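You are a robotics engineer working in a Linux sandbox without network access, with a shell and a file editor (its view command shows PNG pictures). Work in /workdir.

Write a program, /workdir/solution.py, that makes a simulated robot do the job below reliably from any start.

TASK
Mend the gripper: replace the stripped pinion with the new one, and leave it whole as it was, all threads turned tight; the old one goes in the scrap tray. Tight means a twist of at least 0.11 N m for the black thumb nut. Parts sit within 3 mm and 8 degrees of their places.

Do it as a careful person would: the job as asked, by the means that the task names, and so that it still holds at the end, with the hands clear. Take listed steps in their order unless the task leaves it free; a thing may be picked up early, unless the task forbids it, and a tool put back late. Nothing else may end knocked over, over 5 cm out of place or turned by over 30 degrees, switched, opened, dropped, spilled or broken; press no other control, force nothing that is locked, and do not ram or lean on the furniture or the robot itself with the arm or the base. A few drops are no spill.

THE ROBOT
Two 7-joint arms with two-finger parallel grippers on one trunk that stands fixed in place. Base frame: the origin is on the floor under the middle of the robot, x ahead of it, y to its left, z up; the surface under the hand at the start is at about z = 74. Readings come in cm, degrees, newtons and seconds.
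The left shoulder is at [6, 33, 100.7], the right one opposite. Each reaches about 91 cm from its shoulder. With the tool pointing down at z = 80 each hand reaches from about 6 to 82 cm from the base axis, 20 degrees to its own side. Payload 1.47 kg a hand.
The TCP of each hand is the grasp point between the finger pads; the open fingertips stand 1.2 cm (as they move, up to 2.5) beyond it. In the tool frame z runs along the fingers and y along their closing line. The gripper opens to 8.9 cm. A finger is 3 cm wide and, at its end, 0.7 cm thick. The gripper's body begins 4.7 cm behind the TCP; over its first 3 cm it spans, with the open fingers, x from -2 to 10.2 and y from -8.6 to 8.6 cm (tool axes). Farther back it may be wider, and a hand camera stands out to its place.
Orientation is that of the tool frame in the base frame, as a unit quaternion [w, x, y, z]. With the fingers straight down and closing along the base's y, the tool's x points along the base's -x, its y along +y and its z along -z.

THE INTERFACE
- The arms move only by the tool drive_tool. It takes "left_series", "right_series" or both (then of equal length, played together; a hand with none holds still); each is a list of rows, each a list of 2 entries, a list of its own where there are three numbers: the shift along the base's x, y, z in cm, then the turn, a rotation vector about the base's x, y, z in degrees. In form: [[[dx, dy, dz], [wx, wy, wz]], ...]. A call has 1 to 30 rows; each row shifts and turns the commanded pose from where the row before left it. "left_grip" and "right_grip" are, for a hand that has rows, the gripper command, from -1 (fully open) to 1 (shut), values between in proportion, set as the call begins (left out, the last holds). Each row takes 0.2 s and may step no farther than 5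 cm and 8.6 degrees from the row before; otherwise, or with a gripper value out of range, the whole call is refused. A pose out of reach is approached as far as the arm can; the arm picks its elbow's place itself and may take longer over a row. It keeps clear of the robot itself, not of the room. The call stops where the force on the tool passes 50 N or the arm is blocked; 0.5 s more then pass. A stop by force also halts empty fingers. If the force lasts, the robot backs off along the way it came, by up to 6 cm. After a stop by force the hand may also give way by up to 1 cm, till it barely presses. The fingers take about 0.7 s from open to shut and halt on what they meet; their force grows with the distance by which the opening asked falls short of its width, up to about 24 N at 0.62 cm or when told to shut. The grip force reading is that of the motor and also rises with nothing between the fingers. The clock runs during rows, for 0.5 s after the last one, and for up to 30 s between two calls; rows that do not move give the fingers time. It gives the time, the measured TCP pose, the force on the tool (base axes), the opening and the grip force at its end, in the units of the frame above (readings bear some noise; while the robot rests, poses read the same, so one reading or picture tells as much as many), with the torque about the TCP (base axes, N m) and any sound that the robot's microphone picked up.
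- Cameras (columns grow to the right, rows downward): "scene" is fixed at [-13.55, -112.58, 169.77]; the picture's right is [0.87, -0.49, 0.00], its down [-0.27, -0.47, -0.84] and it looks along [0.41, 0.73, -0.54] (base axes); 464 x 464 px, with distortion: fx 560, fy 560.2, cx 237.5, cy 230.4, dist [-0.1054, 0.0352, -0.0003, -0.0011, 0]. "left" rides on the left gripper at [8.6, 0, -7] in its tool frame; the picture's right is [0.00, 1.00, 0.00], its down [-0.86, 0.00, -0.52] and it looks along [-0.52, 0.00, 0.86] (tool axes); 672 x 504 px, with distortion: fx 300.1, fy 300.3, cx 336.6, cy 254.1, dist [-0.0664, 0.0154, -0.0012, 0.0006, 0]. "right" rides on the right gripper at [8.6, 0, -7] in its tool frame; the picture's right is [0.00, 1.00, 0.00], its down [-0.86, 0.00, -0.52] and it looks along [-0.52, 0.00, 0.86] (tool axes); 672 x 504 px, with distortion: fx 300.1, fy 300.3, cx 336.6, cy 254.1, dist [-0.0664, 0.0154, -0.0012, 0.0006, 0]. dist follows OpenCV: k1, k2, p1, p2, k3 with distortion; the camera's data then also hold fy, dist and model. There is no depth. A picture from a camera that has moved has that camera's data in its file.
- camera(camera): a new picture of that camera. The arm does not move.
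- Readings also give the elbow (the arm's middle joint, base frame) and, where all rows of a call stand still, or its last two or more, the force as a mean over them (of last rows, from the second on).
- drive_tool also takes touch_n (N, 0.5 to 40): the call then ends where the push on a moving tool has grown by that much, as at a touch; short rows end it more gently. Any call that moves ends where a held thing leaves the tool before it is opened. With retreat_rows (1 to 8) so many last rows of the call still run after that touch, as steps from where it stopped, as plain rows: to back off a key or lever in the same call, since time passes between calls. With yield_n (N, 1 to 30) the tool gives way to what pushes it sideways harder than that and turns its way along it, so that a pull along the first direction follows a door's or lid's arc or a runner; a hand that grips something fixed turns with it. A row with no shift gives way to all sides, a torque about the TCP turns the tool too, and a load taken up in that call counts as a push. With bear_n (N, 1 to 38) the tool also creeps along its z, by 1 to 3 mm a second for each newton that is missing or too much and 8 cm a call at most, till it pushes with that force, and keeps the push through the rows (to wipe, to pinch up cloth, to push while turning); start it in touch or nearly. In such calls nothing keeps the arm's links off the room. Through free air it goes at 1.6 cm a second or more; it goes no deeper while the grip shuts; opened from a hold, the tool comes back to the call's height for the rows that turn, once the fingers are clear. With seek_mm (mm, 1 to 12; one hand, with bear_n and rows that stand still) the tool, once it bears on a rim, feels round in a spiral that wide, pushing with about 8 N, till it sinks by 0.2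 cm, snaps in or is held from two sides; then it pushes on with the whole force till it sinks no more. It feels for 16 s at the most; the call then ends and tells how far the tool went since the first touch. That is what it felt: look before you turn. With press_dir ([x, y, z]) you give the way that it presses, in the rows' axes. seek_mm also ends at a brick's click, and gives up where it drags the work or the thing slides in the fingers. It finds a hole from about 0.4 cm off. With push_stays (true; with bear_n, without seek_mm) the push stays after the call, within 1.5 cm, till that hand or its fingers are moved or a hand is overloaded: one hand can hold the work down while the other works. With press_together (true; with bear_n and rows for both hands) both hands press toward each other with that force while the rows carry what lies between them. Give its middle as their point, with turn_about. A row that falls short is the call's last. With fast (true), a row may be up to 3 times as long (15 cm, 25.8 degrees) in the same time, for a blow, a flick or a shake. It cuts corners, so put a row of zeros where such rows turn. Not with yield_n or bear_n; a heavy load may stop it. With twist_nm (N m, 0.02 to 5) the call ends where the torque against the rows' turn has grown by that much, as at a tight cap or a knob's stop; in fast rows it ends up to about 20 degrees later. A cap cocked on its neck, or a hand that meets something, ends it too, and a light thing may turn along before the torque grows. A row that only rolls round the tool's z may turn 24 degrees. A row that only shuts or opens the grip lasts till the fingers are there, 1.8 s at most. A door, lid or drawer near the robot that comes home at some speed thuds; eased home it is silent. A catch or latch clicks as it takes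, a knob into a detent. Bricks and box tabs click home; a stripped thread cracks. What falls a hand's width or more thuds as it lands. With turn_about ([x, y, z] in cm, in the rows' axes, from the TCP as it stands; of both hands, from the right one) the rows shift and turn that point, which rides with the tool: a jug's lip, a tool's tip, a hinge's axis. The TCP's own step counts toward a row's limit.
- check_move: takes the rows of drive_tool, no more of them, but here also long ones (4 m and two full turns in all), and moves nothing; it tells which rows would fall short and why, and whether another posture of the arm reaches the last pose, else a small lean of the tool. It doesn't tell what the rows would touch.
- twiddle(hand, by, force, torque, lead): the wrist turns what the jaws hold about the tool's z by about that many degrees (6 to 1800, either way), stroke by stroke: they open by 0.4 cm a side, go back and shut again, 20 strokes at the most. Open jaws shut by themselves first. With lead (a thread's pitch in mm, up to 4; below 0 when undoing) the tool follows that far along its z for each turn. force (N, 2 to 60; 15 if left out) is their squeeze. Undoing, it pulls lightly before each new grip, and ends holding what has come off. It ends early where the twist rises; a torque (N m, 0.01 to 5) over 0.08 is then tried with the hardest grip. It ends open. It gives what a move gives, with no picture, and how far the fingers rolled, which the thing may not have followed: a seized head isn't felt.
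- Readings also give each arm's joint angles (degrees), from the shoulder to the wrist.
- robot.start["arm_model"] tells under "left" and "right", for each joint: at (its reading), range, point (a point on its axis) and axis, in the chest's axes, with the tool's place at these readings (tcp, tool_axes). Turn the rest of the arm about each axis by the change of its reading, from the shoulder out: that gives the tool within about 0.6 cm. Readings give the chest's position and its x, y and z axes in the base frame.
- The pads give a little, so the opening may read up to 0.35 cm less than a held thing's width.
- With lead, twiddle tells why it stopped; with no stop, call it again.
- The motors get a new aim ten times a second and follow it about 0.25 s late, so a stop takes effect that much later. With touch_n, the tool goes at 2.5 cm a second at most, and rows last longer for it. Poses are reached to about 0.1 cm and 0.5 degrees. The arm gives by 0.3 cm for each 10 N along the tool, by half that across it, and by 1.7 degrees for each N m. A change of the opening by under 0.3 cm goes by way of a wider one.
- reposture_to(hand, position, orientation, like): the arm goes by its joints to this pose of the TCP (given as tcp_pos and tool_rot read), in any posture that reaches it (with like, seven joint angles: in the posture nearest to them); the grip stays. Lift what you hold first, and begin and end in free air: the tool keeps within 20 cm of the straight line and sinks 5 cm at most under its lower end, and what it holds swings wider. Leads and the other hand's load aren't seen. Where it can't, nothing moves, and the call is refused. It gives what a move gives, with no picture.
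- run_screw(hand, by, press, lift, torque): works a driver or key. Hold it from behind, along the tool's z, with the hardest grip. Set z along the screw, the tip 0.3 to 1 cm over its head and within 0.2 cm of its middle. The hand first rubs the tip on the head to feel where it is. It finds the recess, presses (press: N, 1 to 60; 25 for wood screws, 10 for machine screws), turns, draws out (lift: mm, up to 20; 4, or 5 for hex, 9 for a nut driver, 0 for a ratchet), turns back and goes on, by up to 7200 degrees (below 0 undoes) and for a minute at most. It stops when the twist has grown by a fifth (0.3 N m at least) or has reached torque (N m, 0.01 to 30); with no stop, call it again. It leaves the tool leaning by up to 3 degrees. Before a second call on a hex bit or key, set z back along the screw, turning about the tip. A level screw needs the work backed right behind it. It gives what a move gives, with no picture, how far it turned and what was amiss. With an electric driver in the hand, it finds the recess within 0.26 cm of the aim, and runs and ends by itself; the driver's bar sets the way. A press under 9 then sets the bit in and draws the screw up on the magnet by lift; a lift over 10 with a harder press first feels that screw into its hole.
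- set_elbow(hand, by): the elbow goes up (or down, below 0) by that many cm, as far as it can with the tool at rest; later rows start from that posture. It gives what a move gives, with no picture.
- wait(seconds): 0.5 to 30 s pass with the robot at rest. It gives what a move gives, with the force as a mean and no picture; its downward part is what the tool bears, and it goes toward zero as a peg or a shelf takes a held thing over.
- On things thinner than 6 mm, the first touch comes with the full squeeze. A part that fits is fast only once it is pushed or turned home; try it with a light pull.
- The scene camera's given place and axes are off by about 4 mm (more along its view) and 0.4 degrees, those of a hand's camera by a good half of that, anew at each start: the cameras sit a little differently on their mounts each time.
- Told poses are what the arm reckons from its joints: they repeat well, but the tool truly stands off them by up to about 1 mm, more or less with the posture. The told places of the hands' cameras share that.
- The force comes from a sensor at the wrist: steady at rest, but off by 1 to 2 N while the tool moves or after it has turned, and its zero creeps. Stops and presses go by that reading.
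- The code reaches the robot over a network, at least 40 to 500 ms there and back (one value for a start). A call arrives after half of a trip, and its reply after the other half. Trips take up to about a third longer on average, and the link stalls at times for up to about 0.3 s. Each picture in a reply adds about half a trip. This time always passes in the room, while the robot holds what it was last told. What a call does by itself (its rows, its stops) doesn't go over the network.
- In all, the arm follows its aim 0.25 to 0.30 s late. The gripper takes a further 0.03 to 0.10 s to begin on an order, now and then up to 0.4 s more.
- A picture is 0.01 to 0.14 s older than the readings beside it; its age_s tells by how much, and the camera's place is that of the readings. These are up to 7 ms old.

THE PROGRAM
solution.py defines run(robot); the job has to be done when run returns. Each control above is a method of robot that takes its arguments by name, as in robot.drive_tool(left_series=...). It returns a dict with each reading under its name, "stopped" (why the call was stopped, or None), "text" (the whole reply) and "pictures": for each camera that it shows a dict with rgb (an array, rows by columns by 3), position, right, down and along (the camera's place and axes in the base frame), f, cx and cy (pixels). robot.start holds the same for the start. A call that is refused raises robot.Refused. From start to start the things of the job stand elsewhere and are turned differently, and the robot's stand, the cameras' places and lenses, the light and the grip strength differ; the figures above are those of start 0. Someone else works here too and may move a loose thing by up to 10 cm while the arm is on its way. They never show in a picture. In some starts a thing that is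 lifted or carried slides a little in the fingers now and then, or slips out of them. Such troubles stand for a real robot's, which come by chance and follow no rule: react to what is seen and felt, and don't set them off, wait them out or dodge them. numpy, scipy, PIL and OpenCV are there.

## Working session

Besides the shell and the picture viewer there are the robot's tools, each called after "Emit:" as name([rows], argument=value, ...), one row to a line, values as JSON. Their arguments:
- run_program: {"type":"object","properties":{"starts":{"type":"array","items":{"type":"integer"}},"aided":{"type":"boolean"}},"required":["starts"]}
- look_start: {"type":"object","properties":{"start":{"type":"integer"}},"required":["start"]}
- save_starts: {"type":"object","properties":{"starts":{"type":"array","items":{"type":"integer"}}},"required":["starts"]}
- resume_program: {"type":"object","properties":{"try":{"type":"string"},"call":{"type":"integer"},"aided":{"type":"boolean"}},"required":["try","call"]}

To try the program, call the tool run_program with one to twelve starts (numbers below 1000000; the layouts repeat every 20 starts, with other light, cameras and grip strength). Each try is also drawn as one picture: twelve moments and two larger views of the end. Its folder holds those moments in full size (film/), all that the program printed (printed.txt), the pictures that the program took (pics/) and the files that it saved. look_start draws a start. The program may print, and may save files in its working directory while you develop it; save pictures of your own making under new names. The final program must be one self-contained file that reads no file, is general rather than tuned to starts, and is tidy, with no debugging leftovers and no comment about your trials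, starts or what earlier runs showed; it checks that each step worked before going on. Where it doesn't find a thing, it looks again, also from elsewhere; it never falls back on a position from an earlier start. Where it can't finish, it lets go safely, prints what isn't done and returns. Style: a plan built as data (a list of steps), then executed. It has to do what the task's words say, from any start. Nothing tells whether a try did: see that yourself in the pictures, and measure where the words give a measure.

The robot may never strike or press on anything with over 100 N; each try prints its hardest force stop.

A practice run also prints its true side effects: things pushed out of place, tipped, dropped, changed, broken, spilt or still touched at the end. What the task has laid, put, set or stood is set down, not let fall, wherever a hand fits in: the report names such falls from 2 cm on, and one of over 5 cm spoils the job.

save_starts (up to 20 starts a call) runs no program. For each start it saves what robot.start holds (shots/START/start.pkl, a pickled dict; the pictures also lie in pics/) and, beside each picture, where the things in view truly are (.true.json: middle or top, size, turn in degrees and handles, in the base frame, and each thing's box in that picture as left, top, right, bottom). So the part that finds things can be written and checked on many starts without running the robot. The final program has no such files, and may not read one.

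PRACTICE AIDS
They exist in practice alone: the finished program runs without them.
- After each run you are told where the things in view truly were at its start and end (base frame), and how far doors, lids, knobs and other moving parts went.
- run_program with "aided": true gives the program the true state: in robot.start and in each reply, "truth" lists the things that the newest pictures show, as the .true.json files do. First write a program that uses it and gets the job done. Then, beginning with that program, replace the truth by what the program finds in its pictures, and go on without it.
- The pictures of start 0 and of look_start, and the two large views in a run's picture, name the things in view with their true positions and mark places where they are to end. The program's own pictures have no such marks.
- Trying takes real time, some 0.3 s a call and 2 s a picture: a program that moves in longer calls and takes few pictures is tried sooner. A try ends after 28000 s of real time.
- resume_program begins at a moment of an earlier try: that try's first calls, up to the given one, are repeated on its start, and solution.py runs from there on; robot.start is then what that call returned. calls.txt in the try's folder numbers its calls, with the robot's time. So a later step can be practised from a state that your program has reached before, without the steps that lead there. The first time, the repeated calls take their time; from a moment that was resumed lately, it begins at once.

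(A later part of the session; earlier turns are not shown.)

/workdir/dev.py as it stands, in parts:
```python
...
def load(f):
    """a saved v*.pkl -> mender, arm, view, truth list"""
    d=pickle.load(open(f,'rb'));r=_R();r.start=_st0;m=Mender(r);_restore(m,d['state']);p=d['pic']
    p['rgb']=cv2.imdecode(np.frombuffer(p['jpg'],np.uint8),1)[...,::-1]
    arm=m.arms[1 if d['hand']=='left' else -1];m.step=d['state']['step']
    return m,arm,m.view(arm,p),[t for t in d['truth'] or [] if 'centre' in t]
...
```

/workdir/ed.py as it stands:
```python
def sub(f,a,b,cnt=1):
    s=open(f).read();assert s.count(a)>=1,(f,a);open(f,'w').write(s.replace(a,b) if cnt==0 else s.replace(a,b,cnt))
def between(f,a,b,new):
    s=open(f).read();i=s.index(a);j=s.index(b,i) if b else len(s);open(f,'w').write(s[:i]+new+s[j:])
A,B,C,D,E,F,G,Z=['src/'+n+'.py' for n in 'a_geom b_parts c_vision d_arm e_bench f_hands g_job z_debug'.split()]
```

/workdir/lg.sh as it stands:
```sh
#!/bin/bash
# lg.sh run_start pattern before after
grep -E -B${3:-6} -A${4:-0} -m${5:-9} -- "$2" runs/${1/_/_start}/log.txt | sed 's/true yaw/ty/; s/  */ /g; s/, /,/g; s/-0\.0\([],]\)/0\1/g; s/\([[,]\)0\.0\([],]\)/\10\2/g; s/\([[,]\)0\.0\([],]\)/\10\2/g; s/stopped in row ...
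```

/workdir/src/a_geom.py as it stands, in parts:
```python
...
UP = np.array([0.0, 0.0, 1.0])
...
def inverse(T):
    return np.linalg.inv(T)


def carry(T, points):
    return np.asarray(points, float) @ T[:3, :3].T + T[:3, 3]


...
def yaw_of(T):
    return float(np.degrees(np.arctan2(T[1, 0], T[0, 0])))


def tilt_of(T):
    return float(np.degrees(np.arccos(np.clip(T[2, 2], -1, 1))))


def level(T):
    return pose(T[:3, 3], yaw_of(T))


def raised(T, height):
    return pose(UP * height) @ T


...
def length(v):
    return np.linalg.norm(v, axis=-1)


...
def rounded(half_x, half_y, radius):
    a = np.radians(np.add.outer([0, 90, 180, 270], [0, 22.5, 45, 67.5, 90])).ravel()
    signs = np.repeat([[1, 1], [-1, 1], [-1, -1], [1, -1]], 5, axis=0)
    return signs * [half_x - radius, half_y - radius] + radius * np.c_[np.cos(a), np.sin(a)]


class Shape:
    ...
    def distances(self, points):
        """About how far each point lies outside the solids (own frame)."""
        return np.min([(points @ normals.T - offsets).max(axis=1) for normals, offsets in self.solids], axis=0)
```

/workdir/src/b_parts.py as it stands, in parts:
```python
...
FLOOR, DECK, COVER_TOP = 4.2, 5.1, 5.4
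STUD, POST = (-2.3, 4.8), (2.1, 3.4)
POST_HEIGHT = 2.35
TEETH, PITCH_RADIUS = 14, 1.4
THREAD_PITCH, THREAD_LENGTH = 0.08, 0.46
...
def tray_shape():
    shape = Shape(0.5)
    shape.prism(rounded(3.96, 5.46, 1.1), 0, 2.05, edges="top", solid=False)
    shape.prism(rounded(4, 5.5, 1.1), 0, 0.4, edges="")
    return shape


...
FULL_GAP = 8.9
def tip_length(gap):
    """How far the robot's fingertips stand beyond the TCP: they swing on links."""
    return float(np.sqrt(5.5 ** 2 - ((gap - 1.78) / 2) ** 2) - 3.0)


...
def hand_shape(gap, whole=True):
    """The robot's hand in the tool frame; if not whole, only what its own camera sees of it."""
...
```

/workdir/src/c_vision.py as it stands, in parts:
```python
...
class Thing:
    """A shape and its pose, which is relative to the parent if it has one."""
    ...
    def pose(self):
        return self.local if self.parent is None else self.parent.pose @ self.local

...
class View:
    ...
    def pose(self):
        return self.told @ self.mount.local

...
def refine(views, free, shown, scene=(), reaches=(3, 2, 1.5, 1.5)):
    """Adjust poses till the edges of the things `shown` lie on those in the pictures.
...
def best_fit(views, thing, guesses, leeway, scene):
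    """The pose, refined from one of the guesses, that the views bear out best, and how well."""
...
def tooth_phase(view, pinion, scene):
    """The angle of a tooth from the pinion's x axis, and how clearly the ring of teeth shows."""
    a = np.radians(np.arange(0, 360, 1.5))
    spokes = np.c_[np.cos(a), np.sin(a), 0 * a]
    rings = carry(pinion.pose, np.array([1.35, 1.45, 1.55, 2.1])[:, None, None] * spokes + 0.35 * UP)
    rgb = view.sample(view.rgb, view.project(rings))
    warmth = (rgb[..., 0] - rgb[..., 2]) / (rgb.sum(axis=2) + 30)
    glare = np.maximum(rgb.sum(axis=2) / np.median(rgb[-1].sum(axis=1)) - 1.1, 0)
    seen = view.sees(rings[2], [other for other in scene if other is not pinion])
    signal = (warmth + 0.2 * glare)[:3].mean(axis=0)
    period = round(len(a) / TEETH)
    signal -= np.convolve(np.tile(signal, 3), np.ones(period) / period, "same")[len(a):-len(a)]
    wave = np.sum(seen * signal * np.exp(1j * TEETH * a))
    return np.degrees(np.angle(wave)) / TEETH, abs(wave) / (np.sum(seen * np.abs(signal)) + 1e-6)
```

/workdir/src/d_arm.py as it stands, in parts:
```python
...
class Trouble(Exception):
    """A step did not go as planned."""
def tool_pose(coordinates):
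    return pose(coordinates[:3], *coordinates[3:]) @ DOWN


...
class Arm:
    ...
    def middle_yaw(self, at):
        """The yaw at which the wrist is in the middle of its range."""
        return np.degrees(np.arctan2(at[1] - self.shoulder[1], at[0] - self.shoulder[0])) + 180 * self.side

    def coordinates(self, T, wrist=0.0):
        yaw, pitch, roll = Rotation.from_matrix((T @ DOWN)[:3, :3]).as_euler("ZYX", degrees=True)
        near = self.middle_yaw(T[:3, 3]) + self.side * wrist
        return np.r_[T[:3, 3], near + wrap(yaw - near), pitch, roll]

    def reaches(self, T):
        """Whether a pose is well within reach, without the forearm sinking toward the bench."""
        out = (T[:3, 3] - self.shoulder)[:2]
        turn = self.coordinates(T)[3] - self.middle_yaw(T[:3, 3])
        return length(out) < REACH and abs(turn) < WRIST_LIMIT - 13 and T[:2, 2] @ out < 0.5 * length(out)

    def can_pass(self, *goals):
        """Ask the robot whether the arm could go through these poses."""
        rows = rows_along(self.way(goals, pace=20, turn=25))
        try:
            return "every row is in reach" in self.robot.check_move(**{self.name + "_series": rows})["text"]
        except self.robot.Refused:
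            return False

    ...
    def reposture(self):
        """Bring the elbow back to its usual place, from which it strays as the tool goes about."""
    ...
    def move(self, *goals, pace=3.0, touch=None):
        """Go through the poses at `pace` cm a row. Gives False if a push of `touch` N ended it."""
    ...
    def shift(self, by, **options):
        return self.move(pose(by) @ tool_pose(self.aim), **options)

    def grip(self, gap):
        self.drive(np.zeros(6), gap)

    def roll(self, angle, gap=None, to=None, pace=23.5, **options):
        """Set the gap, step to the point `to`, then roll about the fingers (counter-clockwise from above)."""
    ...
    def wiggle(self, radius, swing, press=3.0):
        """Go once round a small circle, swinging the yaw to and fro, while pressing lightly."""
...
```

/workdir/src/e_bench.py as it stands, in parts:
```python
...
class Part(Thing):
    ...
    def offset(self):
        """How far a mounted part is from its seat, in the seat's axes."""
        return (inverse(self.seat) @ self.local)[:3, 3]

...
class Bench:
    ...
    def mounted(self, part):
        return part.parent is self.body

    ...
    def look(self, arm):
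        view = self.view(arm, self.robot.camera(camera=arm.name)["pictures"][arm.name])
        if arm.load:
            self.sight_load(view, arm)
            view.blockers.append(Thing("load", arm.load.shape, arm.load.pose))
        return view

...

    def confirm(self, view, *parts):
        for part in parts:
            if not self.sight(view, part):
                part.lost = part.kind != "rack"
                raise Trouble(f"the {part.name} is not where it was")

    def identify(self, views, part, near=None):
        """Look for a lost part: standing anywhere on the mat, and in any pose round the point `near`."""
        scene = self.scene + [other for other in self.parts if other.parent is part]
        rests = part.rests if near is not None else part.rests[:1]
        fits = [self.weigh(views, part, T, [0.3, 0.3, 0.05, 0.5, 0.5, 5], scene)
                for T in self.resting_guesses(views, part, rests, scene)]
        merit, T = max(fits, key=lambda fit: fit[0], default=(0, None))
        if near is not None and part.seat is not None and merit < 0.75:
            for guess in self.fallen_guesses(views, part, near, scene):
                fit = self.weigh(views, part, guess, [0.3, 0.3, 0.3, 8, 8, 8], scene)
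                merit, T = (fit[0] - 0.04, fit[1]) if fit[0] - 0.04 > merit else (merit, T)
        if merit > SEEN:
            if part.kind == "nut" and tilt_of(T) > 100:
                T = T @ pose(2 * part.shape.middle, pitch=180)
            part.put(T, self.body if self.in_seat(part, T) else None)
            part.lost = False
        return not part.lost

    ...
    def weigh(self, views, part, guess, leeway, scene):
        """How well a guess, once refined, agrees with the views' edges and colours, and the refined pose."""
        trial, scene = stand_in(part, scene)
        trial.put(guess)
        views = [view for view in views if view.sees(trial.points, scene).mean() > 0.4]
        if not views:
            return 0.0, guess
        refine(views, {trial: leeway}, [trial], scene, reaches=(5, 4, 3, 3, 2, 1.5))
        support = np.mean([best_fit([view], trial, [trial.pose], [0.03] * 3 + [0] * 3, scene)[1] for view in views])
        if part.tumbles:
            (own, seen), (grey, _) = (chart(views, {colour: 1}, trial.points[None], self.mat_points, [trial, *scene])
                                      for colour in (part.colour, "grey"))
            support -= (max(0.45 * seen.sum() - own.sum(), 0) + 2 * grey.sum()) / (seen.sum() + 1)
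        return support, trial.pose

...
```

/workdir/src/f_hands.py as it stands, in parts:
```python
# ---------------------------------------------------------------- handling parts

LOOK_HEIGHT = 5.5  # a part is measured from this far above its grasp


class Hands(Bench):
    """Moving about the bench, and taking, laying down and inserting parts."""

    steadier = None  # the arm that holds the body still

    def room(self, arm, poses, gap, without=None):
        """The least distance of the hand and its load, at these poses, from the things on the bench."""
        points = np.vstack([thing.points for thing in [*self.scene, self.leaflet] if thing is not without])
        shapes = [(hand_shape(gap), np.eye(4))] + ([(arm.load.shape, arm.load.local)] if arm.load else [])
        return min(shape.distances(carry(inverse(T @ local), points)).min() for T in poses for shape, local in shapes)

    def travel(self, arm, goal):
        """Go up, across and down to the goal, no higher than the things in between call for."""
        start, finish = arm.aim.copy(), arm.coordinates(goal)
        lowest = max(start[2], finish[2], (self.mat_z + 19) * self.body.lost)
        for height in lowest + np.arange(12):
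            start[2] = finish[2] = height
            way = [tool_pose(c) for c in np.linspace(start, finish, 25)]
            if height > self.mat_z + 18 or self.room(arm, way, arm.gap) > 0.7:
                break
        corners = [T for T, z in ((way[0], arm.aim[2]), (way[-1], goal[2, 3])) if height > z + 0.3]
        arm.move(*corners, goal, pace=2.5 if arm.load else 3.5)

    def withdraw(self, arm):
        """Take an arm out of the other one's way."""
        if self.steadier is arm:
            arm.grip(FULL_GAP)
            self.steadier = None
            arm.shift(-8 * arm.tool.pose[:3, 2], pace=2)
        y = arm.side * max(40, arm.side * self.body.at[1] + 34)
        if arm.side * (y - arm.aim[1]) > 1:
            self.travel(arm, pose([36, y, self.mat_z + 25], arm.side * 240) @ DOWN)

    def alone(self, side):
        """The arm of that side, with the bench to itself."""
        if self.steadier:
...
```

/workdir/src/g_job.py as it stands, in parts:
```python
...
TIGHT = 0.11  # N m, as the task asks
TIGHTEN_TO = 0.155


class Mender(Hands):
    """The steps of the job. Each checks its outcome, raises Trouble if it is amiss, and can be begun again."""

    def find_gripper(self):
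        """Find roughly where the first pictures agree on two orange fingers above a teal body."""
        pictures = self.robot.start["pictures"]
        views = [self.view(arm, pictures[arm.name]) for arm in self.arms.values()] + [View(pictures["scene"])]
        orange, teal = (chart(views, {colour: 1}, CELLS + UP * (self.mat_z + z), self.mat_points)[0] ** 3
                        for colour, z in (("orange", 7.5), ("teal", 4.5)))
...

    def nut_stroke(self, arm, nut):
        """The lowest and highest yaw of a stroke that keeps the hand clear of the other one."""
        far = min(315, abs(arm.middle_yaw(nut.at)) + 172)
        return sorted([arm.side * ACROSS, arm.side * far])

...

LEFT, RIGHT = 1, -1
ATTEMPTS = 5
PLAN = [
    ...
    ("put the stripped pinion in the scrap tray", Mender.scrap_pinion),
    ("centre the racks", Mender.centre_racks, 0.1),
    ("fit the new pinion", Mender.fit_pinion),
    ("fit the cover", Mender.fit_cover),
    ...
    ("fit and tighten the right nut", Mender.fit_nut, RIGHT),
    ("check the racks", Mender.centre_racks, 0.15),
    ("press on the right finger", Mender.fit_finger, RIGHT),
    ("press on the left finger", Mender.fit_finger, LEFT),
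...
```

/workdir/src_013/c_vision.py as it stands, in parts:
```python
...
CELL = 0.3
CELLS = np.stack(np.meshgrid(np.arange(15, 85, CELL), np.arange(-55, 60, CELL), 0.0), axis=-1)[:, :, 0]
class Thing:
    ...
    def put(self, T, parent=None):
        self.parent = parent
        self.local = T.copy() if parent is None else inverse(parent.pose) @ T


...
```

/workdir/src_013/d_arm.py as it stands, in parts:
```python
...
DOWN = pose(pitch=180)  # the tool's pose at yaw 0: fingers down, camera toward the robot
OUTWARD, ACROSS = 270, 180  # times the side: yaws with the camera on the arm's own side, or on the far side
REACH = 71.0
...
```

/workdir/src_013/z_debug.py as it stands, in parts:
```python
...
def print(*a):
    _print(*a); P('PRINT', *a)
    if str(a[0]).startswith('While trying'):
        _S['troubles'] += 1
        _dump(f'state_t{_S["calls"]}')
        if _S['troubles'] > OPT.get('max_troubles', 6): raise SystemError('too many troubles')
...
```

```bash
cd /workdir && python3 - <<'E'
from ed import *
sub(E,'+ 2 * grey.sum())','+ 3.5 * grey.sum())')
sub(E,'        if merit > SEEN:\n','        if merit > SEEN + 0.05:\n')
sub(E,'''    def confirm(self, view, *parts):''','''    def confirm(self, view, *parts):''')
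open(F,'w').write('''# ---------------------------------------------------------------- handling parts

LOOK_HEIGHT = 5.5  # a part is measured from this far above its grasp
LEANS = (-45, 56)  # the pitches, toward its camera and away from it, at which the hand can still reach the mat


def righting_pitch(local):
    """The hand's pitch at which a part that it holds at this pose would stand upright."""
    return np.degrees(np.arctan2(local[0, 2], -local[2, 2]))


class Hands(Bench):
    """Moving about the bench, and taking, laying down and inserting parts."""

    steadier = None  # the arm that holds the body still

    def room(self, arm, poses, gap, without=None):
        """The least distance of the hand and its load, at these poses, from the things on the bench."""
        things = [thing for thing in [*self.scene, self.leaflet] if thing is not without]
        if self.steadier not in (None, arm):
            things.append(Thing("hand", hand_shape(self.steadier.gap), self.steadier.tool.pose))
        points = np.vstack([thing.points for thing in things])
        shapes = [(hand_shape(gap), np.eye(4))] + ([(arm.load.shape, arm.load.local)] if arm.load else [])
        return min(shape.distances(carry(inverse(T @ local), points)).min() for T in poses for shape, local in shapes)

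    def travel(self, arm, goal):
        """Go up, across and down to the goal, no higher than the things in between call for."""
        start, finish = arm.aim.copy(), arm.coordinates(goal)
        lowest = max(start[2], finish[2], (self.mat_z + 19) * self.body.lost)
        for height in lowest + np.arange(20):
            start[2] = finish[2] = height
            way = [tool_pose(c) for c in np.linspace(start, finish, 25)]
            if height > self.mat_z + 18 or self.room(arm, way, arm.gap) > 0.7:
                break
        corners = [T for T, z in ((way[0], arm.aim[2]), (way[-1], goal[2, 3])) if height > z + 0.3]
        arm.move(*corners, goal, pace=2.5 if arm.load else 3.5)

    def withdraw(self, arm):
        """Take an arm out of the other one's way."""
        if self.steadier is arm:
            arm.grip(FULL_GAP)
            self.steadier = None
            arm.shift(-8 * arm.tool.pose[:3, 2], pace=2)
        y = arm.side * max(40, arm.side * self.body.at[1] + 34)
        if arm.side * (y - arm.aim[1]) > 1 or arm.aim[2] < self.mat_z + 20:
            self.travel(arm, pose([36, y, self.mat_z + 25], arm.side * 240) @ DOWN)
            arm.reposture()

    def stand_clear(self):
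        for arm in sorted(self.arms.values(), key=lambda arm: arm is self.steadier):
            self.withdraw(arm)

    def alone(self, side):
        """The arm of that side, with the bench to itself."""
        if self.steadier:
            self.withdraw(self.steadier)
        self.withdraw(self.arms[-side])
        return self.arms[side]

    def nearer(self, at):
        return min(self.arms, key=lambda side: length(at - self.arms[side].shoulder))

    def steadied(self, side):
        """The arm of that side, with the other hand holding the body by its far end."""
        helper = self.arms[-side]
        if self.steadier is not helper:
            self.alone(-side)
            self.travel(helper, level(self.body.pose) @ end(-side) @ pose([0, 8, 16], OUTWARD) @ DOWN)
            helper.grip(FULL_GAP)
            self.confirm(self.look(helper), self.body)
            tips = level(self.body.pose) @ end(-side) @ pose([0, 2.7, 4.1], OUTWARD, -33) @ DOWN
            helper.move(tips @ pose(UP * -7.5))
            self.steadier = helper
            if not helper.move(tips @ pose(UP * -tip_length(7.2)), pace=0.5, touch=5):
                raise Trouble("the steadying hand met something")
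            helper.grip(0)
            if abs(helper.gap - 7) > 0.4:
                raise Trouble("the steadying hand missed the body")
            helper.shift(UP * -0.2, touch=15)
        return self.arms[side]

    def grasp(self, arm, part, yaw=OUTWARD):
        """The tool pose for gripping the part from above: near the yaw given, but with room for the hand."""

        def merit(T):
            room = 0 if self.mounted(part) else min(self.room(arm, [T], part.opening, part), 1.2)
            return 0.8 * arm.reaches(T) + room - abs(arm.coordinates(T)[3] - arm.side * yaw) / 300

        height = part.grip + tip_length(part.width)
        return max((level(part.pose) @ pose(UP * height, turn) @ DOWN for turn in part.yaws), key=merit)

    def approach(self, arm, part, yaw=OUTWARD):
        """Open the hand above the part and measure it there. Gives the grasp."""
        for _ in range(3):
            before = part.at
            self.travel(arm, raised(self.grasp(arm, part, yaw), LOOK_HEIGHT))
            if abs(arm.gap - part.opening) > 0.2:
                arm.grip(part.opening)
            view = self.look(arm)
            self.confirm(view, *[self.body] * self.mounted(part), part)
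            if length(part.at - before) < 0.7:
                break
        if part is self.new_pinion:
            part.put(part.pose @ pose(yaw=tooth_phase(view, part, self.scene)), part.parent)
        return self.grasp(arm, part, arm.side * arm.aim[3])

    def reach_down(self, arm, part, grasp):
        arm.move(grasp @ pose(UP * -min(part.shape.corners[:, 2].max() + 1, LOOK_HEIGHT)), pace=1.5)
        if not arm.move(grasp, pace=0.4, touch=4) and length(arm.tool.at - grasp[:3, 3]) > 0.3:
            self.lose(part, "cannot be reached: the hand met something")

    def check_grip(self, arm, part):
        if abs(arm.gap - part.width) > 0.3:
            self.lose(part, "is not between the fingers as it should be")

    def hold(self, arm, part):
        """Make the gripped part the hand's load, and measure how it sits between the pads."""
        part.put(level(part.pose), arm.tool)
        part.local[1, 3] = 0
        T, _ = best_fit([self.look(arm)], part, [part.pose], [0.1, 0.1, 0.02, 0.3, 0.3, 1.5], self.scene)
        part.put(T, arm.tool)
        arm.load, arm.load_width = part, arm.gap

    def take(self, arm, part, yaw=OUTWARD):
        self.reach_down(arm, part, self.approach(arm, part, yaw))
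        arm.grip(0)
        self.check_grip(arm, part)
        self.hold(arm, part)

    def pick_up(self, arm, part, yaw=OUTWARD):
        self.take(arm, part, yaw)
        if not arm.shift(UP * 1.9, pace=0.25, touch=5):
            raise Trouble(f"the {part.name} sticks")

    def release(self, arm, parent=None):
        """Open the hand and leave the load where it is."""
        part, arm.load = arm.load, None
        part.put(part.pose, parent)
        arm.grip(max(part.opening, arm.gap + 1.2))

    def rise_and_confirm(self, arm, part):
        arm.shift(UP * LOOK_HEIGHT, pace=1.5)
        self.confirm(self.look(arm), *[self.body] * self.mounted(part), part)

    def standing(self, arm):
        """The tool pose, at yaw 0, that puts the load down on the origin as upright as the hand can lean."""
        part = arm.load
        tool = pose(pitch=np.clip(righting_pitch(part.local), *LEANS)) @ DOWN
        lowest = min(carry(tool @ part.local, part.shape.corners)[:, 2].min(),
                     carry(tool, hand_shape(arm.gap).corners)[:, 2].min() - 0.05)
        return pose(-np.r_[(tool @ part.local)[:2, 3], lowest]) @ tool

    def set_down(self, arm, place):
        """Lower the load, which hangs above the place, till it stands, and let go."""
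        part, goal = arm.load, place @ self.standing(arm)
        arm.move(raised(goal, arm.aim[2] - goal[2, 3]))
        if arm.move(raised(goal, 0.7), pace=0.5, touch=4):
            arm.move(raised(goal, -0.8), pace=0.1, touch=2)
        if arm.tool.at[2] - goal[2, 3] > 1:
            self.bare[length((CELLS - place[:3, 3])[..., :2]) < part.shape.radius] = False
            raise Trouble(f"something is in the way under the {part.name}")
        rest = goal @ part.local
        self.release(arm)
        part.put(rest)
        if abs(arm.aim[4]) < 25:
            self.rise_and_confirm(arm, part)
        else:
            arm.shift(UP * LOOK_HEIGHT, pace=1)
            part.lost = True
            self.find_lost()

    def parking_place(self, arm):
        """A bare spot on the mat where the load is in nobody's way, with the hand's yaw there."""
        part, standing = arm.load, self.standing(arm)
        side = part.side or arm.side
        free = cv2.distanceTransform(self.bare.astype(np.uint8), cv2.DIST_L2, 3) * CELL
        spots = CELLS[::3, ::3][free[::3, ::3] > 2] + UP * self.mat_z
        spots = spots[np.argsort(length(spots - self.body.at - [-11, side * 8, 0]))]
        others = cKDTree(np.vstack([thing.points[:, :2] for thing in [*self.scene, self.leaflet]]))
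        blemishes = cKDTree(CELLS[~self.bare & self.near_mat][:, :2])
        askew = yaw_of(standing @ part.local) + part.yaws[0] if part.period == 360 else 0
        handy = [side * OUTWARD - askew, side * ACROSS - askew]
        for spacing, yaws in ((5, handy), (3.5, handy), (2, handy), (1.5, range(0, 360, 45))):
            for spot, yaw in product(spots, yaws):
                x, y, _ = spot - self.body.at
                if side * y < spacing + 1.5 or abs(x) < (9.5 if part.kind == "finger" else 5) * (spacing > 1.5):
                    continue
                goal = pose(spot, yaw) @ standing
                outline = carry(goal @ part.local, part.shape.samples[::4, :3])[:, :2]
                if (others.query(outline)[0].min() > spacing and blemishes.query(outline)[0].min() > spacing / 3
                        and arm.reaches(goal) and self.room(arm, [goal, raised(goal, 4)], part.opening) > 1
                        and arm.can_pass(raised(goal, 10), goal)):
                    return pose(spot, yaw)
        raise Trouble(f"there is no free spot for the {part.name}")

    def park(self, arm):
        place = self.parking_place(arm)
        self.travel(arm, raised(place, 3.5) @ self.standing(arm))
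        self.look(arm)
        self.set_down(arm, place)

    def height_over_seat(self, part):
        return (inverse(self.body.pose @ part.seat) @ part.pose)[2, 3]

    def insert(self, arm, target):
        """Lower the load into its seat, wiggling it wherever it halts. `target(view)` gives its pose on the body."""
        part = arm.load

        def above(seat, height):
            return raised(self.body.pose @ seat, height) @ inverse(part.local)

        seat = target(None)
        self.travel(arm, above(seat, part.entry + 2.5))
        for spare in (0.7, 0.35):
            view = self.look(arm)
            self.confirm(view, self.body)
            seat = target(view) if spare > 0.5 else seat
            arm.move(above(seat, self.height_over_seat(part)), above(seat, part.entry + spare), pace=1)
        arm.move(above(seat, -0.3), pace=0.1, touch=2.5)
        radius = 0.06
        for _ in range(10):
            height = self.height_over_seat(part)
            if height < part.home:
                return
            if radius > 0.3:
                break
            arm.wiggle(radius, part.swing * min(radius / 0.08, 2))
            radius = 0.06 if self.height_over_seat(part) < height - 0.2 else radius + 0.045
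        raise Trouble(f"the {part.name} does not go in")

    def look_round(self, arm, at, height):
        """Four pictures from above a point, a quarter turn apart."""
        out = np.minimum(at[:2], [self.leaflet.at[0] - 8, np.inf]) - arm.shoulder[:2]
        at = np.r_[arm.shoulder[:2] + out * min(1, (REACH - 2) / length(out)), self.mat_z + height]
        way = 1 if arm.aim[3] < arm.middle_yaw(at) else -1
        self.travel(arm, pose(at, arm.middle_yaw(at) - 135 * way) @ DOWN)
        if arm.gap < FULL_GAP - 0.2:
            arm.grip(FULL_GAP)
        views = [self.look(arm)]
        for _ in range(3):
            arm.roll(90 * way)
            views.append(self.look(arm))
        return views

    def search(self, part, at):
        part.lost = True
        return self.identify(self.look_round(self.alone(self.nearer(at)), at, 16), part, at)

    def find_lost(self):
        """Look for each lost part: from above its last place, then from all over the mat."""
        middle = self.mat_points.mean(axis=0)
        for part in [part for part in self.parts if part.lost]:
            last = [part.at] if part.at[2] > 0 else []
            for at in last + [middle + [x, y, 0] for x, y in ((0, 0), (-9, 9), (-9, -9), (0, 22), (0, -22), (10, 0))]:
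                if self.search(part, at) and (length((part.at - at)[:2]) < 8 or self.search(part, part.at)):
                    break
            else:
                raise Trouble(f"the {part.name} cannot be found")


# ---------------------------------------------------------------- setting things right after a mishap


class Rescuer(Hands):
    """Fetching back parts that have fallen or been moved, however they lie."""

    rng = np.random.default_rng(0)

    def astray(self, part):
        """Whether a loose part is other than upright on the mat, where its arm can grip it from above."""
        if part.parent or part.seat is None:
            return False
        arm = self.arms[part.side or self.nearer(part.at)]
        grasp = self.grasp(arm, part)
        on_its_side = part.side * (part.at - self.body.at)[1] > 2.5 and part.side * arm.coordinates(grasp)[3] > 160
        return not (tilt_of(part.pose) < 8 and part.at[2] < self.mat_z + 0.6 and (on_its_side or not part.side)
                    and arm.reaches(grasp) and self.room(arm, [grasp], part.opening, part) > 0.3)

    def pinches(self, part):
        """All tool poses, with the width gripped, that would pinch the part as it lies, and what speaks for each."""
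        for point, line, width in part.pinches:
            for angle in ALL_ROUND if line is None else (line, line + 180):
                closing = (part.pose @ pose(yaw=angle))[:3, 0]
                if abs(closing[2]) > (0.2 if line is None else 0.72):
                    continue
                heading = np.degrees(np.arctan2(-closing[0], closing[1]))
                frame = pose(carry(part.pose, point), heading, roll=np.degrees(np.arcsin(closing[2])))
                for lean, aside, depth in product((-40, -25, 0, 25, 40), (-1.0, 0, 1.0), (0.15, 0.45, 0.8)):
                    T = frame @ pose(pitch=lean) @ DOWN @ pose([aside, 0, depth - tip_length(width)])
                    pitch = righting_pitch(inverse(T) @ part.pose)
                    short = abs(pitch - np.clip(pitch, *LEANS))
                    low_corner = aside * np.sign(pitch) * (abs(pitch) > 20 and part.kind != "finger")
                    merit = depth - short / (90 - 60 * (part.kind == "finger")) - abs(lean) / 80 - 2 * abs(closing[2])
                    yield merit - 0.2 * abs(aside) + 0.6 * low_corner, T, width

    def clearance(self, T, gap):
        """How far the empty hand, at this pose, stays from the mat and from all that is on it."""
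        hand = Thing("hand", hand_shape(gap), T)
        gaps = [hand.points[:, 2].min() - self.mat_z + 0.1]
        for thing in [*self.scene, self.leaflet]:
            gaps += [a.shape.distances(carry(inverse(a.pose), b.points)).min()
                     for a, b in ((hand, thing), (thing, hand)) if a.shape.solids]
        return min(gaps)

    def best_pinch(self, part):
        """The arm, tool pose and opening with which the part can best be taken up as it lies."""
        own, found = part.side or self.nearer(part.at), []
        for merit, T, width in self.pinches(part):
            arms = [arm for arm in self.arms.values() if arm.reaches(T)]
            for spare in (1.4, 0.6) if arms else ():
                room = self.clearance(T, width + spare)
                if room > 0.05:
                    found += [(merit + 4 * min(room, 0.3) + 0.3 * spare + 0.5 * (arm.side == own) +
                               self.rng.uniform(0, 0.25), arm, T, width + spare) for arm in arms]
                    break
        for _, arm, T, gap in sorted(found, key=lambda entry: -entry[0]):
            way = [raised(T @ pose(UP * -3), 4), T @ pose(UP * -3), T @ pose(UP * -1.5), T]
            if min(self.clearance(U, gap) for U in way) > 0.05 and arm.can_pass(raised(way[0], 8), T):
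                return arm, way, gap
        raise Trouble(f"the {part.name} lies where no hand can grip it")

    def rescue(self, part):
        """Take a part up as it lies, turn it as upright as the hand can, and put it on a free spot."""
        self.stand_clear()
        arm, way, gap = self.best_pinch(part)
        arm.grip(gap)
        self.travel(arm, way[0])
        arm.move(*way[1:], pace=0.4, touch=4)
        if length(arm.tool.at - way[-1][:3, 3]) > 0.4:
            self.lose(part, "cannot be reached: the hand met something")
        arm.grip(0)
        if arm.gap < 0.8:
            self.lose(part, "is not between the fingers as it should be")
        part.put(part.pose, arm.tool)
        arm.load, arm.load_width = part, arm.gap
        if not arm.shift(UP * 2.5, pace=0.2, touch=3) and not arm.move(way[1], way[0], pace=0.2, touch=3):
            self.release(arm)
            self.lose(part, "is caught")
        self.park(arm)

    def free_hands(self):
        """Bring the working hand into free air, with whatever it still holds laid on the mat."""
        for arm in self.arms.values():
            if arm is not self.steadier and arm.aim[2] < self.mat_z + 15:
                if not arm.load:
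                    arm.grip(max(arm.gap + 0.8, 2.5))
                arm.shift(-arm.tool.pose[:3, 2] * (3 if arm.load else LOOK_HEIGHT), pace=0.5, touch=15)
        for arm in self.arms.values():
            if arm.load:
                self.park(self.alone(arm.side))

    def recover(self):
        self.free_hands()
        self.stand_clear()
        self.find_lost()
        for part in self.parts * 3:
            if self.astray(part):
                self.rescue(part)


''')
sub(E,'''                part.lost = part.kind != "rack"
                raise Trouble(f"the {part.name} is not where it was")
''','''                self.lose(part, "is not where it was")

    def lose(self, part, why):
        """Give up the step, and have the part looked for anew."""
        part.lost = part.kind != "rack"
        raise Trouble(f"the {part.name} {why}")
''')
sub(C,'''the pinion's x axis, and how clearly the ring of teeth shows."""''','''the pinion's x axis."""''')
sub(C,'''    wave = np.sum(seen * signal * np.exp(1j * TEETH * a))
    return np.degrees(np.angle(wave)) / TEETH, abs(wave) / (np.sum(seen * np.abs(signal)) + 1e-6)
''','''    return np.degrees(np.angle(np.sum(seen * signal * np.exp(1j * TEETH * a)))) / TEETH
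''')
E
```

```text
(no output)
```

```bash
cd /workdir && python3 - <<'E'
from ed import *
sub(F,'''        if not arm.shift(UP * 2.5, pace=0.2, touch=3) and not arm.move(way[1], way[0], pace=0.2, touch=3):
''','''        if not arm.move(way[1], way[0], pace=0.3, touch=3):
''')
sub(G,'class Mender(Hands)','class Mender(Rescuer)')
sub(G,'TIGHTEN_TO = 0.155','TIGHTEN_TO = 0.16')
between(G,'    def nut_stroke','LEFT, RIGHT','''    def nut_stroke(self, arm):
        """The lowest and highest yaw of a stroke that suits the wrist and keeps clear of the other hand."""
        far = min(315, arm.side * arm.aim[3] + WRIST_LIMIT - arm.wrist)
        return sorted([arm.side * ACROSS, arm.side * far])

    def nut_grip(self, nut, rise):
        """Where the TCP grips a nut that stands this far up its stud."""
        return carry(self.body.pose @ nut.seat, UP * (rise + nut.grip + tip_length(nut.width)))

    def reach_nut(self, arm, nut, stroke_end):
        """Put the open fingers round the nut, at one end of a stroke. Gives how far up its stud it stands."""
        self.approach(arm, nut)
        arm.move(pose(self.nut_grip(nut, 2.2), arm.aim[3]) @ DOWN)
        self.confirm(self.look(arm), self.body, nut)
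        rise = float(np.clip(nut.offset[2], 0, THREAD_LENGTH))
        self.reach_down(arm, nut, pose(self.nut_grip(nut, rise), stroke_end(self.nut_stroke(arm))) @ DOWN)
        return rise

    def undo_nut(self, side):
        nut = self.nuts[side]
        if not self.mounted(nut):
            return
        arm = self.steadied(side)
        rise = self.reach_nut(arm, nut, min)
        while rise < 2 * THREAD_LENGTH:
            low, high = self.nut_stroke(arm)
            rise += THREAD_PITCH * (high - low) / 360
            grip = self.nut_grip(nut, min(rise, THREAD_LENGTH))
            arm.roll(high - arm.aim[3], gap=0)
            self.check_grip(arm, nut)
            if rise > THREAD_LENGTH + 0.03:
                if arm.shift(UP * 0.7, pace=0.1, touch=4):
                    nut.put(pose(arm.tool.at - UP * (nut.grip + tip_length(nut.width))))
                    self.check_grip(arm, nut)
                    self.hold(arm, nut)
                    arm.shift(UP * 1.0)
                    return self.park(arm)
                arm.move(pose(grip, high) @ DOWN)
            arm.roll(low - arm.aim[3], gap=2.4, to=grip)
        raise Trouble(f"the {nut.name} does not come off")

    def lift_cover(self):
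        if self.mounted(self.cover):
            arm = self.alone(-self.nearer(self.new_pinion.at))
            self.pick_up(arm, self.cover, ACROSS)
            self.park(arm)

    def scrap_pinion(self):
        pinion, tray = self.old_pinion, self.tray
        arm = self.alone(self.nearer(tray.at))
        self.pick_up(arm, pinion)

        def place(yaw):
            return pose([*tray.at[:2], self.mat_z + TRAY_FLOOR], yaw)

        def merit(yaw):
            goal = place(yaw) @ self.standing(arm)
            room = min(self.room(arm, [goal], pinion.opening, tray), 1.5)
            return 10 * arm.reaches(goal) + room - abs(arm.coordinates(goal)[3] - arm.aim[3]) / 300

        yaw = max(ALL_ROUND, key=merit)
        self.travel(arm, raised(place(yaw), 7) @ self.standing(arm))
        self.confirm(self.look(arm), tray)
        self.set_down(arm, place(yaw))
        pinion.put(pinion.pose, tray)

    def gauge_racks(self, arm):
        """Measure both racks. Gives how far out from its place each one stands."""
        self.travel(arm, level(self.body.pose) @ pose([0, 0, 12], arm.side * ACROSS) @ DOWN)
        arm.grip(FULL_GAP)
        self.confirm(self.look(arm), self.body, *self.racks.values())
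        return [rack.offset[1] for rack in self.racks.values()]

    def centre_racks(self, arm):
        """Slide a rack that was gauged off its place back there, by closing the hand on its post."""
        for _ in range(4):
            rack = max(self.racks.values(), key=lambda rack: abs(rack.offset[1]))
            if abs(rack.offset[1]) < 0.14:
                return
            at = carry(self.body.pose @ end(rack.side), [POST[0] + 1.15, POST[1], COVER_TOP + 0.3 + tip_length(1)])
            arm.grip(1.6 + 2 * abs(rack.offset[1]))
            self.reach_down(arm, rack, pose(at, arm.aim[3]) @ DOWN)
            arm.grip(1.0)
            arm.grip(1.8)
            arm.shift(UP * 3, pace=1.5)
            self.gauge_racks(arm)
        raise Trouble("the racks do not stay in their places")

    def fit_pinion(self):
        """Mesh the pinion with both racks in their places: it then has a tooth pointing at each."""
        pinion, arm = self.new_pinion, self.alone(self.nearer(self.new_pinion.at))
        if not self.mounted(pinion):
            self.gauge_racks(arm)
            self.centre_racks(arm)
            self.pick_up(arm, pinion)
            tooth = 360 / TEETH
            yaw = tooth * round((arm.side * (OUTWARD - tooth / 2) + yaw_of(DOWN @ pinion.local)) / tooth)
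            mesh = np.degrees(np.mean([rack.offset[1] for rack in self.racks.values()]) / PITCH_RADIUS)
            self.insert(arm, lambda view: pinion.seat @ pose(yaw=yaw + mesh))
            arm.roll(-mesh)
            self.release(arm, self.body)
            self.rise_and_confirm(arm, pinion)
        if np.ptp(self.gauge_racks(arm)) > 0.3 or pinion.offset[2] > 0.2:
            self.pick_up(arm, pinion)
            self.park(arm)
            raise Trouble("the pinion does not mesh evenly with the racks")
        self.centre_racks(arm)

    def fit_cover(self):
        cover = self.cover
        if not self.mounted(cover):
            arm = self.alone(1 if cover.at[1] > self.body.at[1] else -1)
            self.pick_up(arm, cover, ACROSS)
            yaw = 180 * round((ACROSS + yaw_of(DOWN @ cover.local)) / 180)
            self.insert(arm, lambda view: cover.seat @ pose(yaw=yaw))
            self.release(arm, self.body)
            self.rise_and_confirm(arm, cover)
        if cover.offset[2] > 0.2:
            self.lift_cover()
            raise Trouble("the cover does not go down on its seat")

    def screw_down(self, arm, nut):
        """Turn the nut on in strokes till it is snug, then in small steps till it is tight. Gives the twist."""
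        rise = self.reach_nut(arm, nut, max)
        twists, snug, idle = [], False, arm.twist
        while len(twists) < 2 or (min(twists[-2:]) - idle < TIGHTEN_TO and len(twists) < 36):
            if rise < -0.3:
                return 0.0
            low, high = self.nut_stroke(arm)
            if arm.aim[3] < low + 4:
                arm.roll(high - arm.aim[3], gap=2.4, to=self.nut_grip(nut, max(rise, 0) + 0.1))
            start = arm.aim[3]
            fresh = dict(gap=0, to=arm.aim[:3] - 0.1 * UP) if arm.gap > 2 else {}
            if snug:
                arm.roll(-4, pace=2.5, **fresh)
                twists.append(arm.twist)
                if len(twists) > 2 and max(twists[-3:]) - idle < 0.04:
                    twists, snug = [], False
            else:
                snug = not arm.roll(low - start, pace=23.5 if rise > 0.08 else 9, twist_nm=0.07, **fresh)
            rise -= THREAD_PITCH * (start - arm.aim[3]) / 360
            self.check_grip(arm, nut)
        arm.grip(nut.opening)
        return sorted(twists)[-2] - arm.twist

    def fit_nut(self, side):
        nut, arm = self.nuts[side], self.steadied(side)
        if not self.mounted(nut):
            self.pick_up(arm, nut)
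            yaw = OUTWARD + yaw_of(DOWN @ nut.local)
            self.insert(arm, lambda view: nut.seat @ pose(yaw=yaw))
            self.release(arm, self.body)
        twist = self.screw_down(arm, nut)
        arm.grip(nut.opening)
        self.rise_and_confirm(arm, nut)
        if not twist or nut.offset[2] > 0.2:
            self.undo_nut(side)
            raise Trouble(f"the {nut.name} does not run down its thread")
        if twist < TIGHT + 0.025:
            raise Trouble(f"the {nut.name} is not tight yet")
        print(f"The {nut.name} is tightened to {twist:.2f} N m.")

    def fit_finger(self, side):
        finger, rack, arm = self.fingers[side], self.racks[side], self.steadied(side)

        def over_post(view):
            if view:
                self.confirm(view, rack)
            top = carry(inverse(rack.seat) @ rack.local, UP * POST_HEIGHT)
            return finger.seat @ pose(top * [1, 1, 0])

        if self.mounted(finger):
            self.take(arm, finger)
        else:
            self.pick_up(arm, finger)
            self.insert(arm, over_post)
        if "snap" not in arm.heard:
            arm.shift(UP * -(self.height_over_seat(finger) + 0.8), pace=0.1, touch=15)
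        if "snap" not in arm.heard:
            if arm.shift(UP * 0.6, pace=0.06, touch=3):
                raise Trouble(f"the {finger.name} does not hold on its post")
            arm.shift(UP * -1.2, pace=0.1, touch=15)
        self.release(arm, self.body)
        self.rise_and_confirm(arm, finger)
        if finger.offset[2] > 0.25:
            raise Trouble(f"the {finger.name} is not down on its post")

    def inspect(self):
        """Measure the whole gripper from all sides. Slide its fingers back if they have moved along their slots."""
        views = self.look_round(self.alone(1), self.body.at, 15.7)
        parts = [*self.fingers.values(), *self.nuts.values(), self.cover, self.new_pinion]
        self.confirm(views[-1], self.body, *parts[:2])
        refine(views, {self.body: ON_MAT, **{part: part.play for part in parts}}, [self.body, *parts])
        outward = np.mean([finger.offset[1] for finger in parts[:2]])
        if abs(outward) > 0.18:
            arm = self.steadied(1)
            self.take(arm, self.fingers[1])
            arm.shift(-outward * self.body.pose[:3, 1], pace=0.1, touch=6)
            self.release(arm, self.body)
            raise Trouble("the fingers had moved along their slots")
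        for part in parts:
            if not self.mounted(part) or length(part.offset) > 0.3 or tilt_of(part.local) > 8:
                raise Trouble(f"the {part.name} is off its place")


''')
sub(G,'''    ("centre the racks", Mender.centre_racks, 0.1),
''','')
sub(G,'''    ("check the racks", Mender.centre_racks, 0.15),
''','')
sub(G,'ATTEMPTS = 5','ATTEMPTS = 8')
sub(B,'POST_HEIGHT = 2.35','POST_HEIGHT, TRAY_FLOOR = 2.35, 0.4')
sub(B,'rounded(4, 5.5, 1.1), 0, 0.4,','rounded(4, 5.5, 1.1), 0, TRAY_FLOOR,')
E
./lg.sh 013_7 "STEP 14" 22 0 1 | cut -c1-150 | grep -v "^ "; ./lg.sh 013_2 "STEP 15" 16 0 1 | cut -c1-150| grep -v "^ "
```

```text
#345 676.0 l n8 d[0,0,-0.1,0,0,-135.0] {twist_nm: 0.07,grip: 1.0} -> [56.14,7.64,83.12] [180.0,0.3,-0.1] F [-1.6,2.5,2.7] Tz 0.03 g 1.44 28.7 j7 47.6 
#346 678.6 l n8 d[0,0,0.07,0,0,135.0] {grip: 0.46} -> [56.18,7.7,83.12] [-44.8,0,-0.3] F [0,0.4,0.4] Tz 0.01 g 2.36 0.2 j7 170.9 
#347 681.8 l n8 d[0,0,-0.1,0,0,-135.0] {twist_nm: 0.07,grip: 1.0} -> [56.13,7.65,83.06] [180.0,0,0] F [-0.8,2.2,0.1] Tz 0.02 g 1.44 28.3 j7 47.5 
#348 684.4 l n8 d[0,0,0.07,0,0,135.0] {grip: 0.46} -> [56.15,7.7,83.09] [-45.0,-0.3,0] F [0,-0.1,-0.5] Tz 0.0 g 2.36 0.1 j7 170.4 
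#349 689.6 l n18 d[0,0,-0.1,0,0,-135.0] {twist_nm: 0.07,grip: 1.0} -> [56.17,7.62,83.06] [179.8,0,-0.1] F [-1.4,2.5,2.9] Tz 0.0 g 1.44 27.8 j7 47.4 
#350 692.0 l n8 d[0,0,0.07,0,0,135.0] {grip: 0.46} -> [56.22,7.63,83.05] [-44.8,0.1,0] F [-0.2,-0.3,0.2] Tz 0.0 g 2.36 0.1 j7 171.3 
#351 697.3 l n18 d[0,0,-0.1,0,0,-135.0] {twist_nm: 0.07,grip: 1.0} -> [56.16,7.63,83.01] [179.8,0.1,0] F [-1.7,3.1,3.0] Tz -0.01 g 1.44 27.7 j7 46.9 
#352 699.7 l n8 d[0,0,0.07,0,0,135.0] {grip: 0.46} -> [56.23,7.75,83.06] [-44.7,0.1,0] F [0.3,0.2,0.1] Tz -0.01 g 2.36 0.0 j7 171.0 
#353 706.5 l n18 d[0,0,-0.1,0,0,-135.0] {twist_nm: 0.07,grip: 1.0} -> [56.15,7.63,83.0] [-175.4,0,-0.1] F [-0.2,3.5,0.7] Tz -0.04 g 1.44 27.9 j7 51.9 
#354 709.0 l n8 d[-0.01,0.04,0.01,0.01,-0.26,130.41] {grip: 0.46} -> [56.15,7.65,83.03] [-44.9,0,-0.1] F [-0.1,-0.2,0.2] Tz 0.02 g 2.36 0.1 j7 170.7 
#355 711.0 l n5 d[0,0,-0.1,0,0.01,-6.0] {grip: 1.0} -> [56.15,7.64,82.98] [-50.7,0,-0.1] F [-1.2,0.7,3.0] Tz 0.07 g 1.48 27.7 j7 165.3 
#356 712.3 l n3 d[0,0,0,0,0.01,-6.0] -> [56.15,7.64,82.98] [-56.8,-0.1,-0.1] F [-1.0,1.2,2.6] Tz 0.12 g 1.48 28.2 j7 159.6 
#357 713.5 l n3 d[0,0,0,0,0.01,-6.0] -> [56.16,7.64,82.98] [-62.5,0,-0.2] F [-0.9,0.9,2.6] Tz 0.15 g 1.48 27.8 j7 154.1 
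#358 714.8 l n3 d[0,0,0,0,0.01,-6.0] -> [56.16,7.64,82.98] [-68.8,-0.1,-0.1] F [-0.2,1.5,2.5] Tz 0.12 g 1.48 28.5 j7 148.4 
#359 716.1 l n3 d[0,0,0,0,0.01,-6.0] -> [56.17,7.64,82.98] [-74.6,0,0] F [-1.1,1.9,3.4] Tz 0.26 g 1.48 27.4 j7 142.9 
#360 717.4 l n3 d[0,0,0,0,0.01,-6.0] -> [56.18,7.64,82.98] [-80.7,0,0] F [-0.7,2.3,3.4] Tz 0.21 g 1.48 27.7 j7 138.1 
#361 718.4 l n1 d[0,0,0,0,0,0] {grip: 0.33} -> [56.16,7.63,82.87] [-81.2,0,0] F [-0.2,2.0,-0.1] Tz 0.0 g 2.95 0.0 j7 137.7 
#362 720.0 l n5 d[0,0,5.5,0,0,0] -> [56.12,7.71,88.47] [-81.2,0,0] F [0,1.7,0] Tz 0.02 g 2.95 0.1 j7 135.2 
#363 camera left
PRINT The left nut is tightened to 0.20 N m.
=== STEP 14 fit and tighten the right nut call 363 t 720.0
#457 963.8 r n17 d[0,0,-0.1,0,0,-133.97] {twist_nm: 0.07,grip: 1.0} -> [45.34,-2.05,82.99] [46.2,-0.2,0.1] F [-0.3,2.6,3.1] Tz 0.0 g 1.44 28.0 j7 173.
#458 966.3 r n8 d[0,0,0.07,0,0,133.97] {grip: 0.46} -> [45.4,-2.13,83.0] [-179.8,-0.1,0] F [0.2,-0.1,0] Tz 0.01 g 2.36 0.1 j7 44.6 
#459 970.6 r n17 d[0,0,-0.1,0,0,-133.97] {twist_nm: 0.07,grip: 1.0} -> [45.3,-2.1,82.97] [46.2,0,0] F [-2.8,3.2,3.3] Tz 0.02 g 1.44 27.9 j7 173.5 
#460 973.2 r n8 d[0,0,0.09,0,0,133.97] {grip: 0.46} -> [45.32,-2.11,83.0] [-179.7,0.2,0] F [-0.1,0.3,0.1] Tz 0.0 g 2.36 0.0 j7 45.0 
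#461 975.2 r n17 d[0,0,-0.1,0,0,-133.97] {twist_nm: 0.07,grip: 1.0} -> [45.33,-2.08,83.0] [167.7,0.1,0] F [-0.1,0.7,0.7] Tz -0.03 g 1.44 27.4 j7 56.8 
#462 976.6 r n3 d[0,0,0,0.01,0,-6.0] -> [45.31,-2.07,83.0] [161.8,0.1,-0.1] F [-0.1,-0.2,0.2] Tz 0.03 g 1.44 27.6 j7 62.4 
#463 977.8 r n13 d[0,0,0,0.23,-0.02,-115.68] {twist_nm: 0.07} -> [45.33,-2.08,82.99] [154.0,0.1,-0.1] F [0.1,-0.2,0.4] Tz -0.06 g 1.44 28.4 j7 69.7 ro
#464 979.1 r n3 d[0,0,0,0.01,0.01,-6.0] -> [45.3,-2.08,82.99] [148.2,0.1,0] F [0.6,-0.3,0] Tz 0.15 g 1.44 27.8 j7 75.3 
#465 980.4 r n3 d[0,0,0,0.01,0.01,-6.0] -> [45.29,-2.08,82.99] [142.3,0.1,0] F [0.3,0.1,0.2] Tz 0.2 g 1.44 27.8 j7 81.0 
#466 981.8 r n3 d[0,0,0,0.01,0.01,-6.0] -> [45.27,-2.07,82.99] [136.5,0.1,0] F [0,0,0.4] Tz 0.17 g 1.48 27.7 j7 86.6 
#467 982.9 r n1 d[0,0,0,0,0,0] {grip: 0.33} -> [45.27,-2.07,83.0] [135.8,0.1,0] F [0,0.2,0.4] Tz 0.0 g 2.96 0.1 j7 87.2 
#468 984.6 r n5 d[0,0,5.5,0,0,0] -> [45.33,-2.02,88.48] [135.8,0.1,0] F [-0.2,0.3,0.3] Tz 0.01 g 2.96 0.1 j7 85.5 
#469 camera right
PRINT The right nut is tightened to 0.17 N m.
=== STEP 15 check the racks call 469 t 984.6
```

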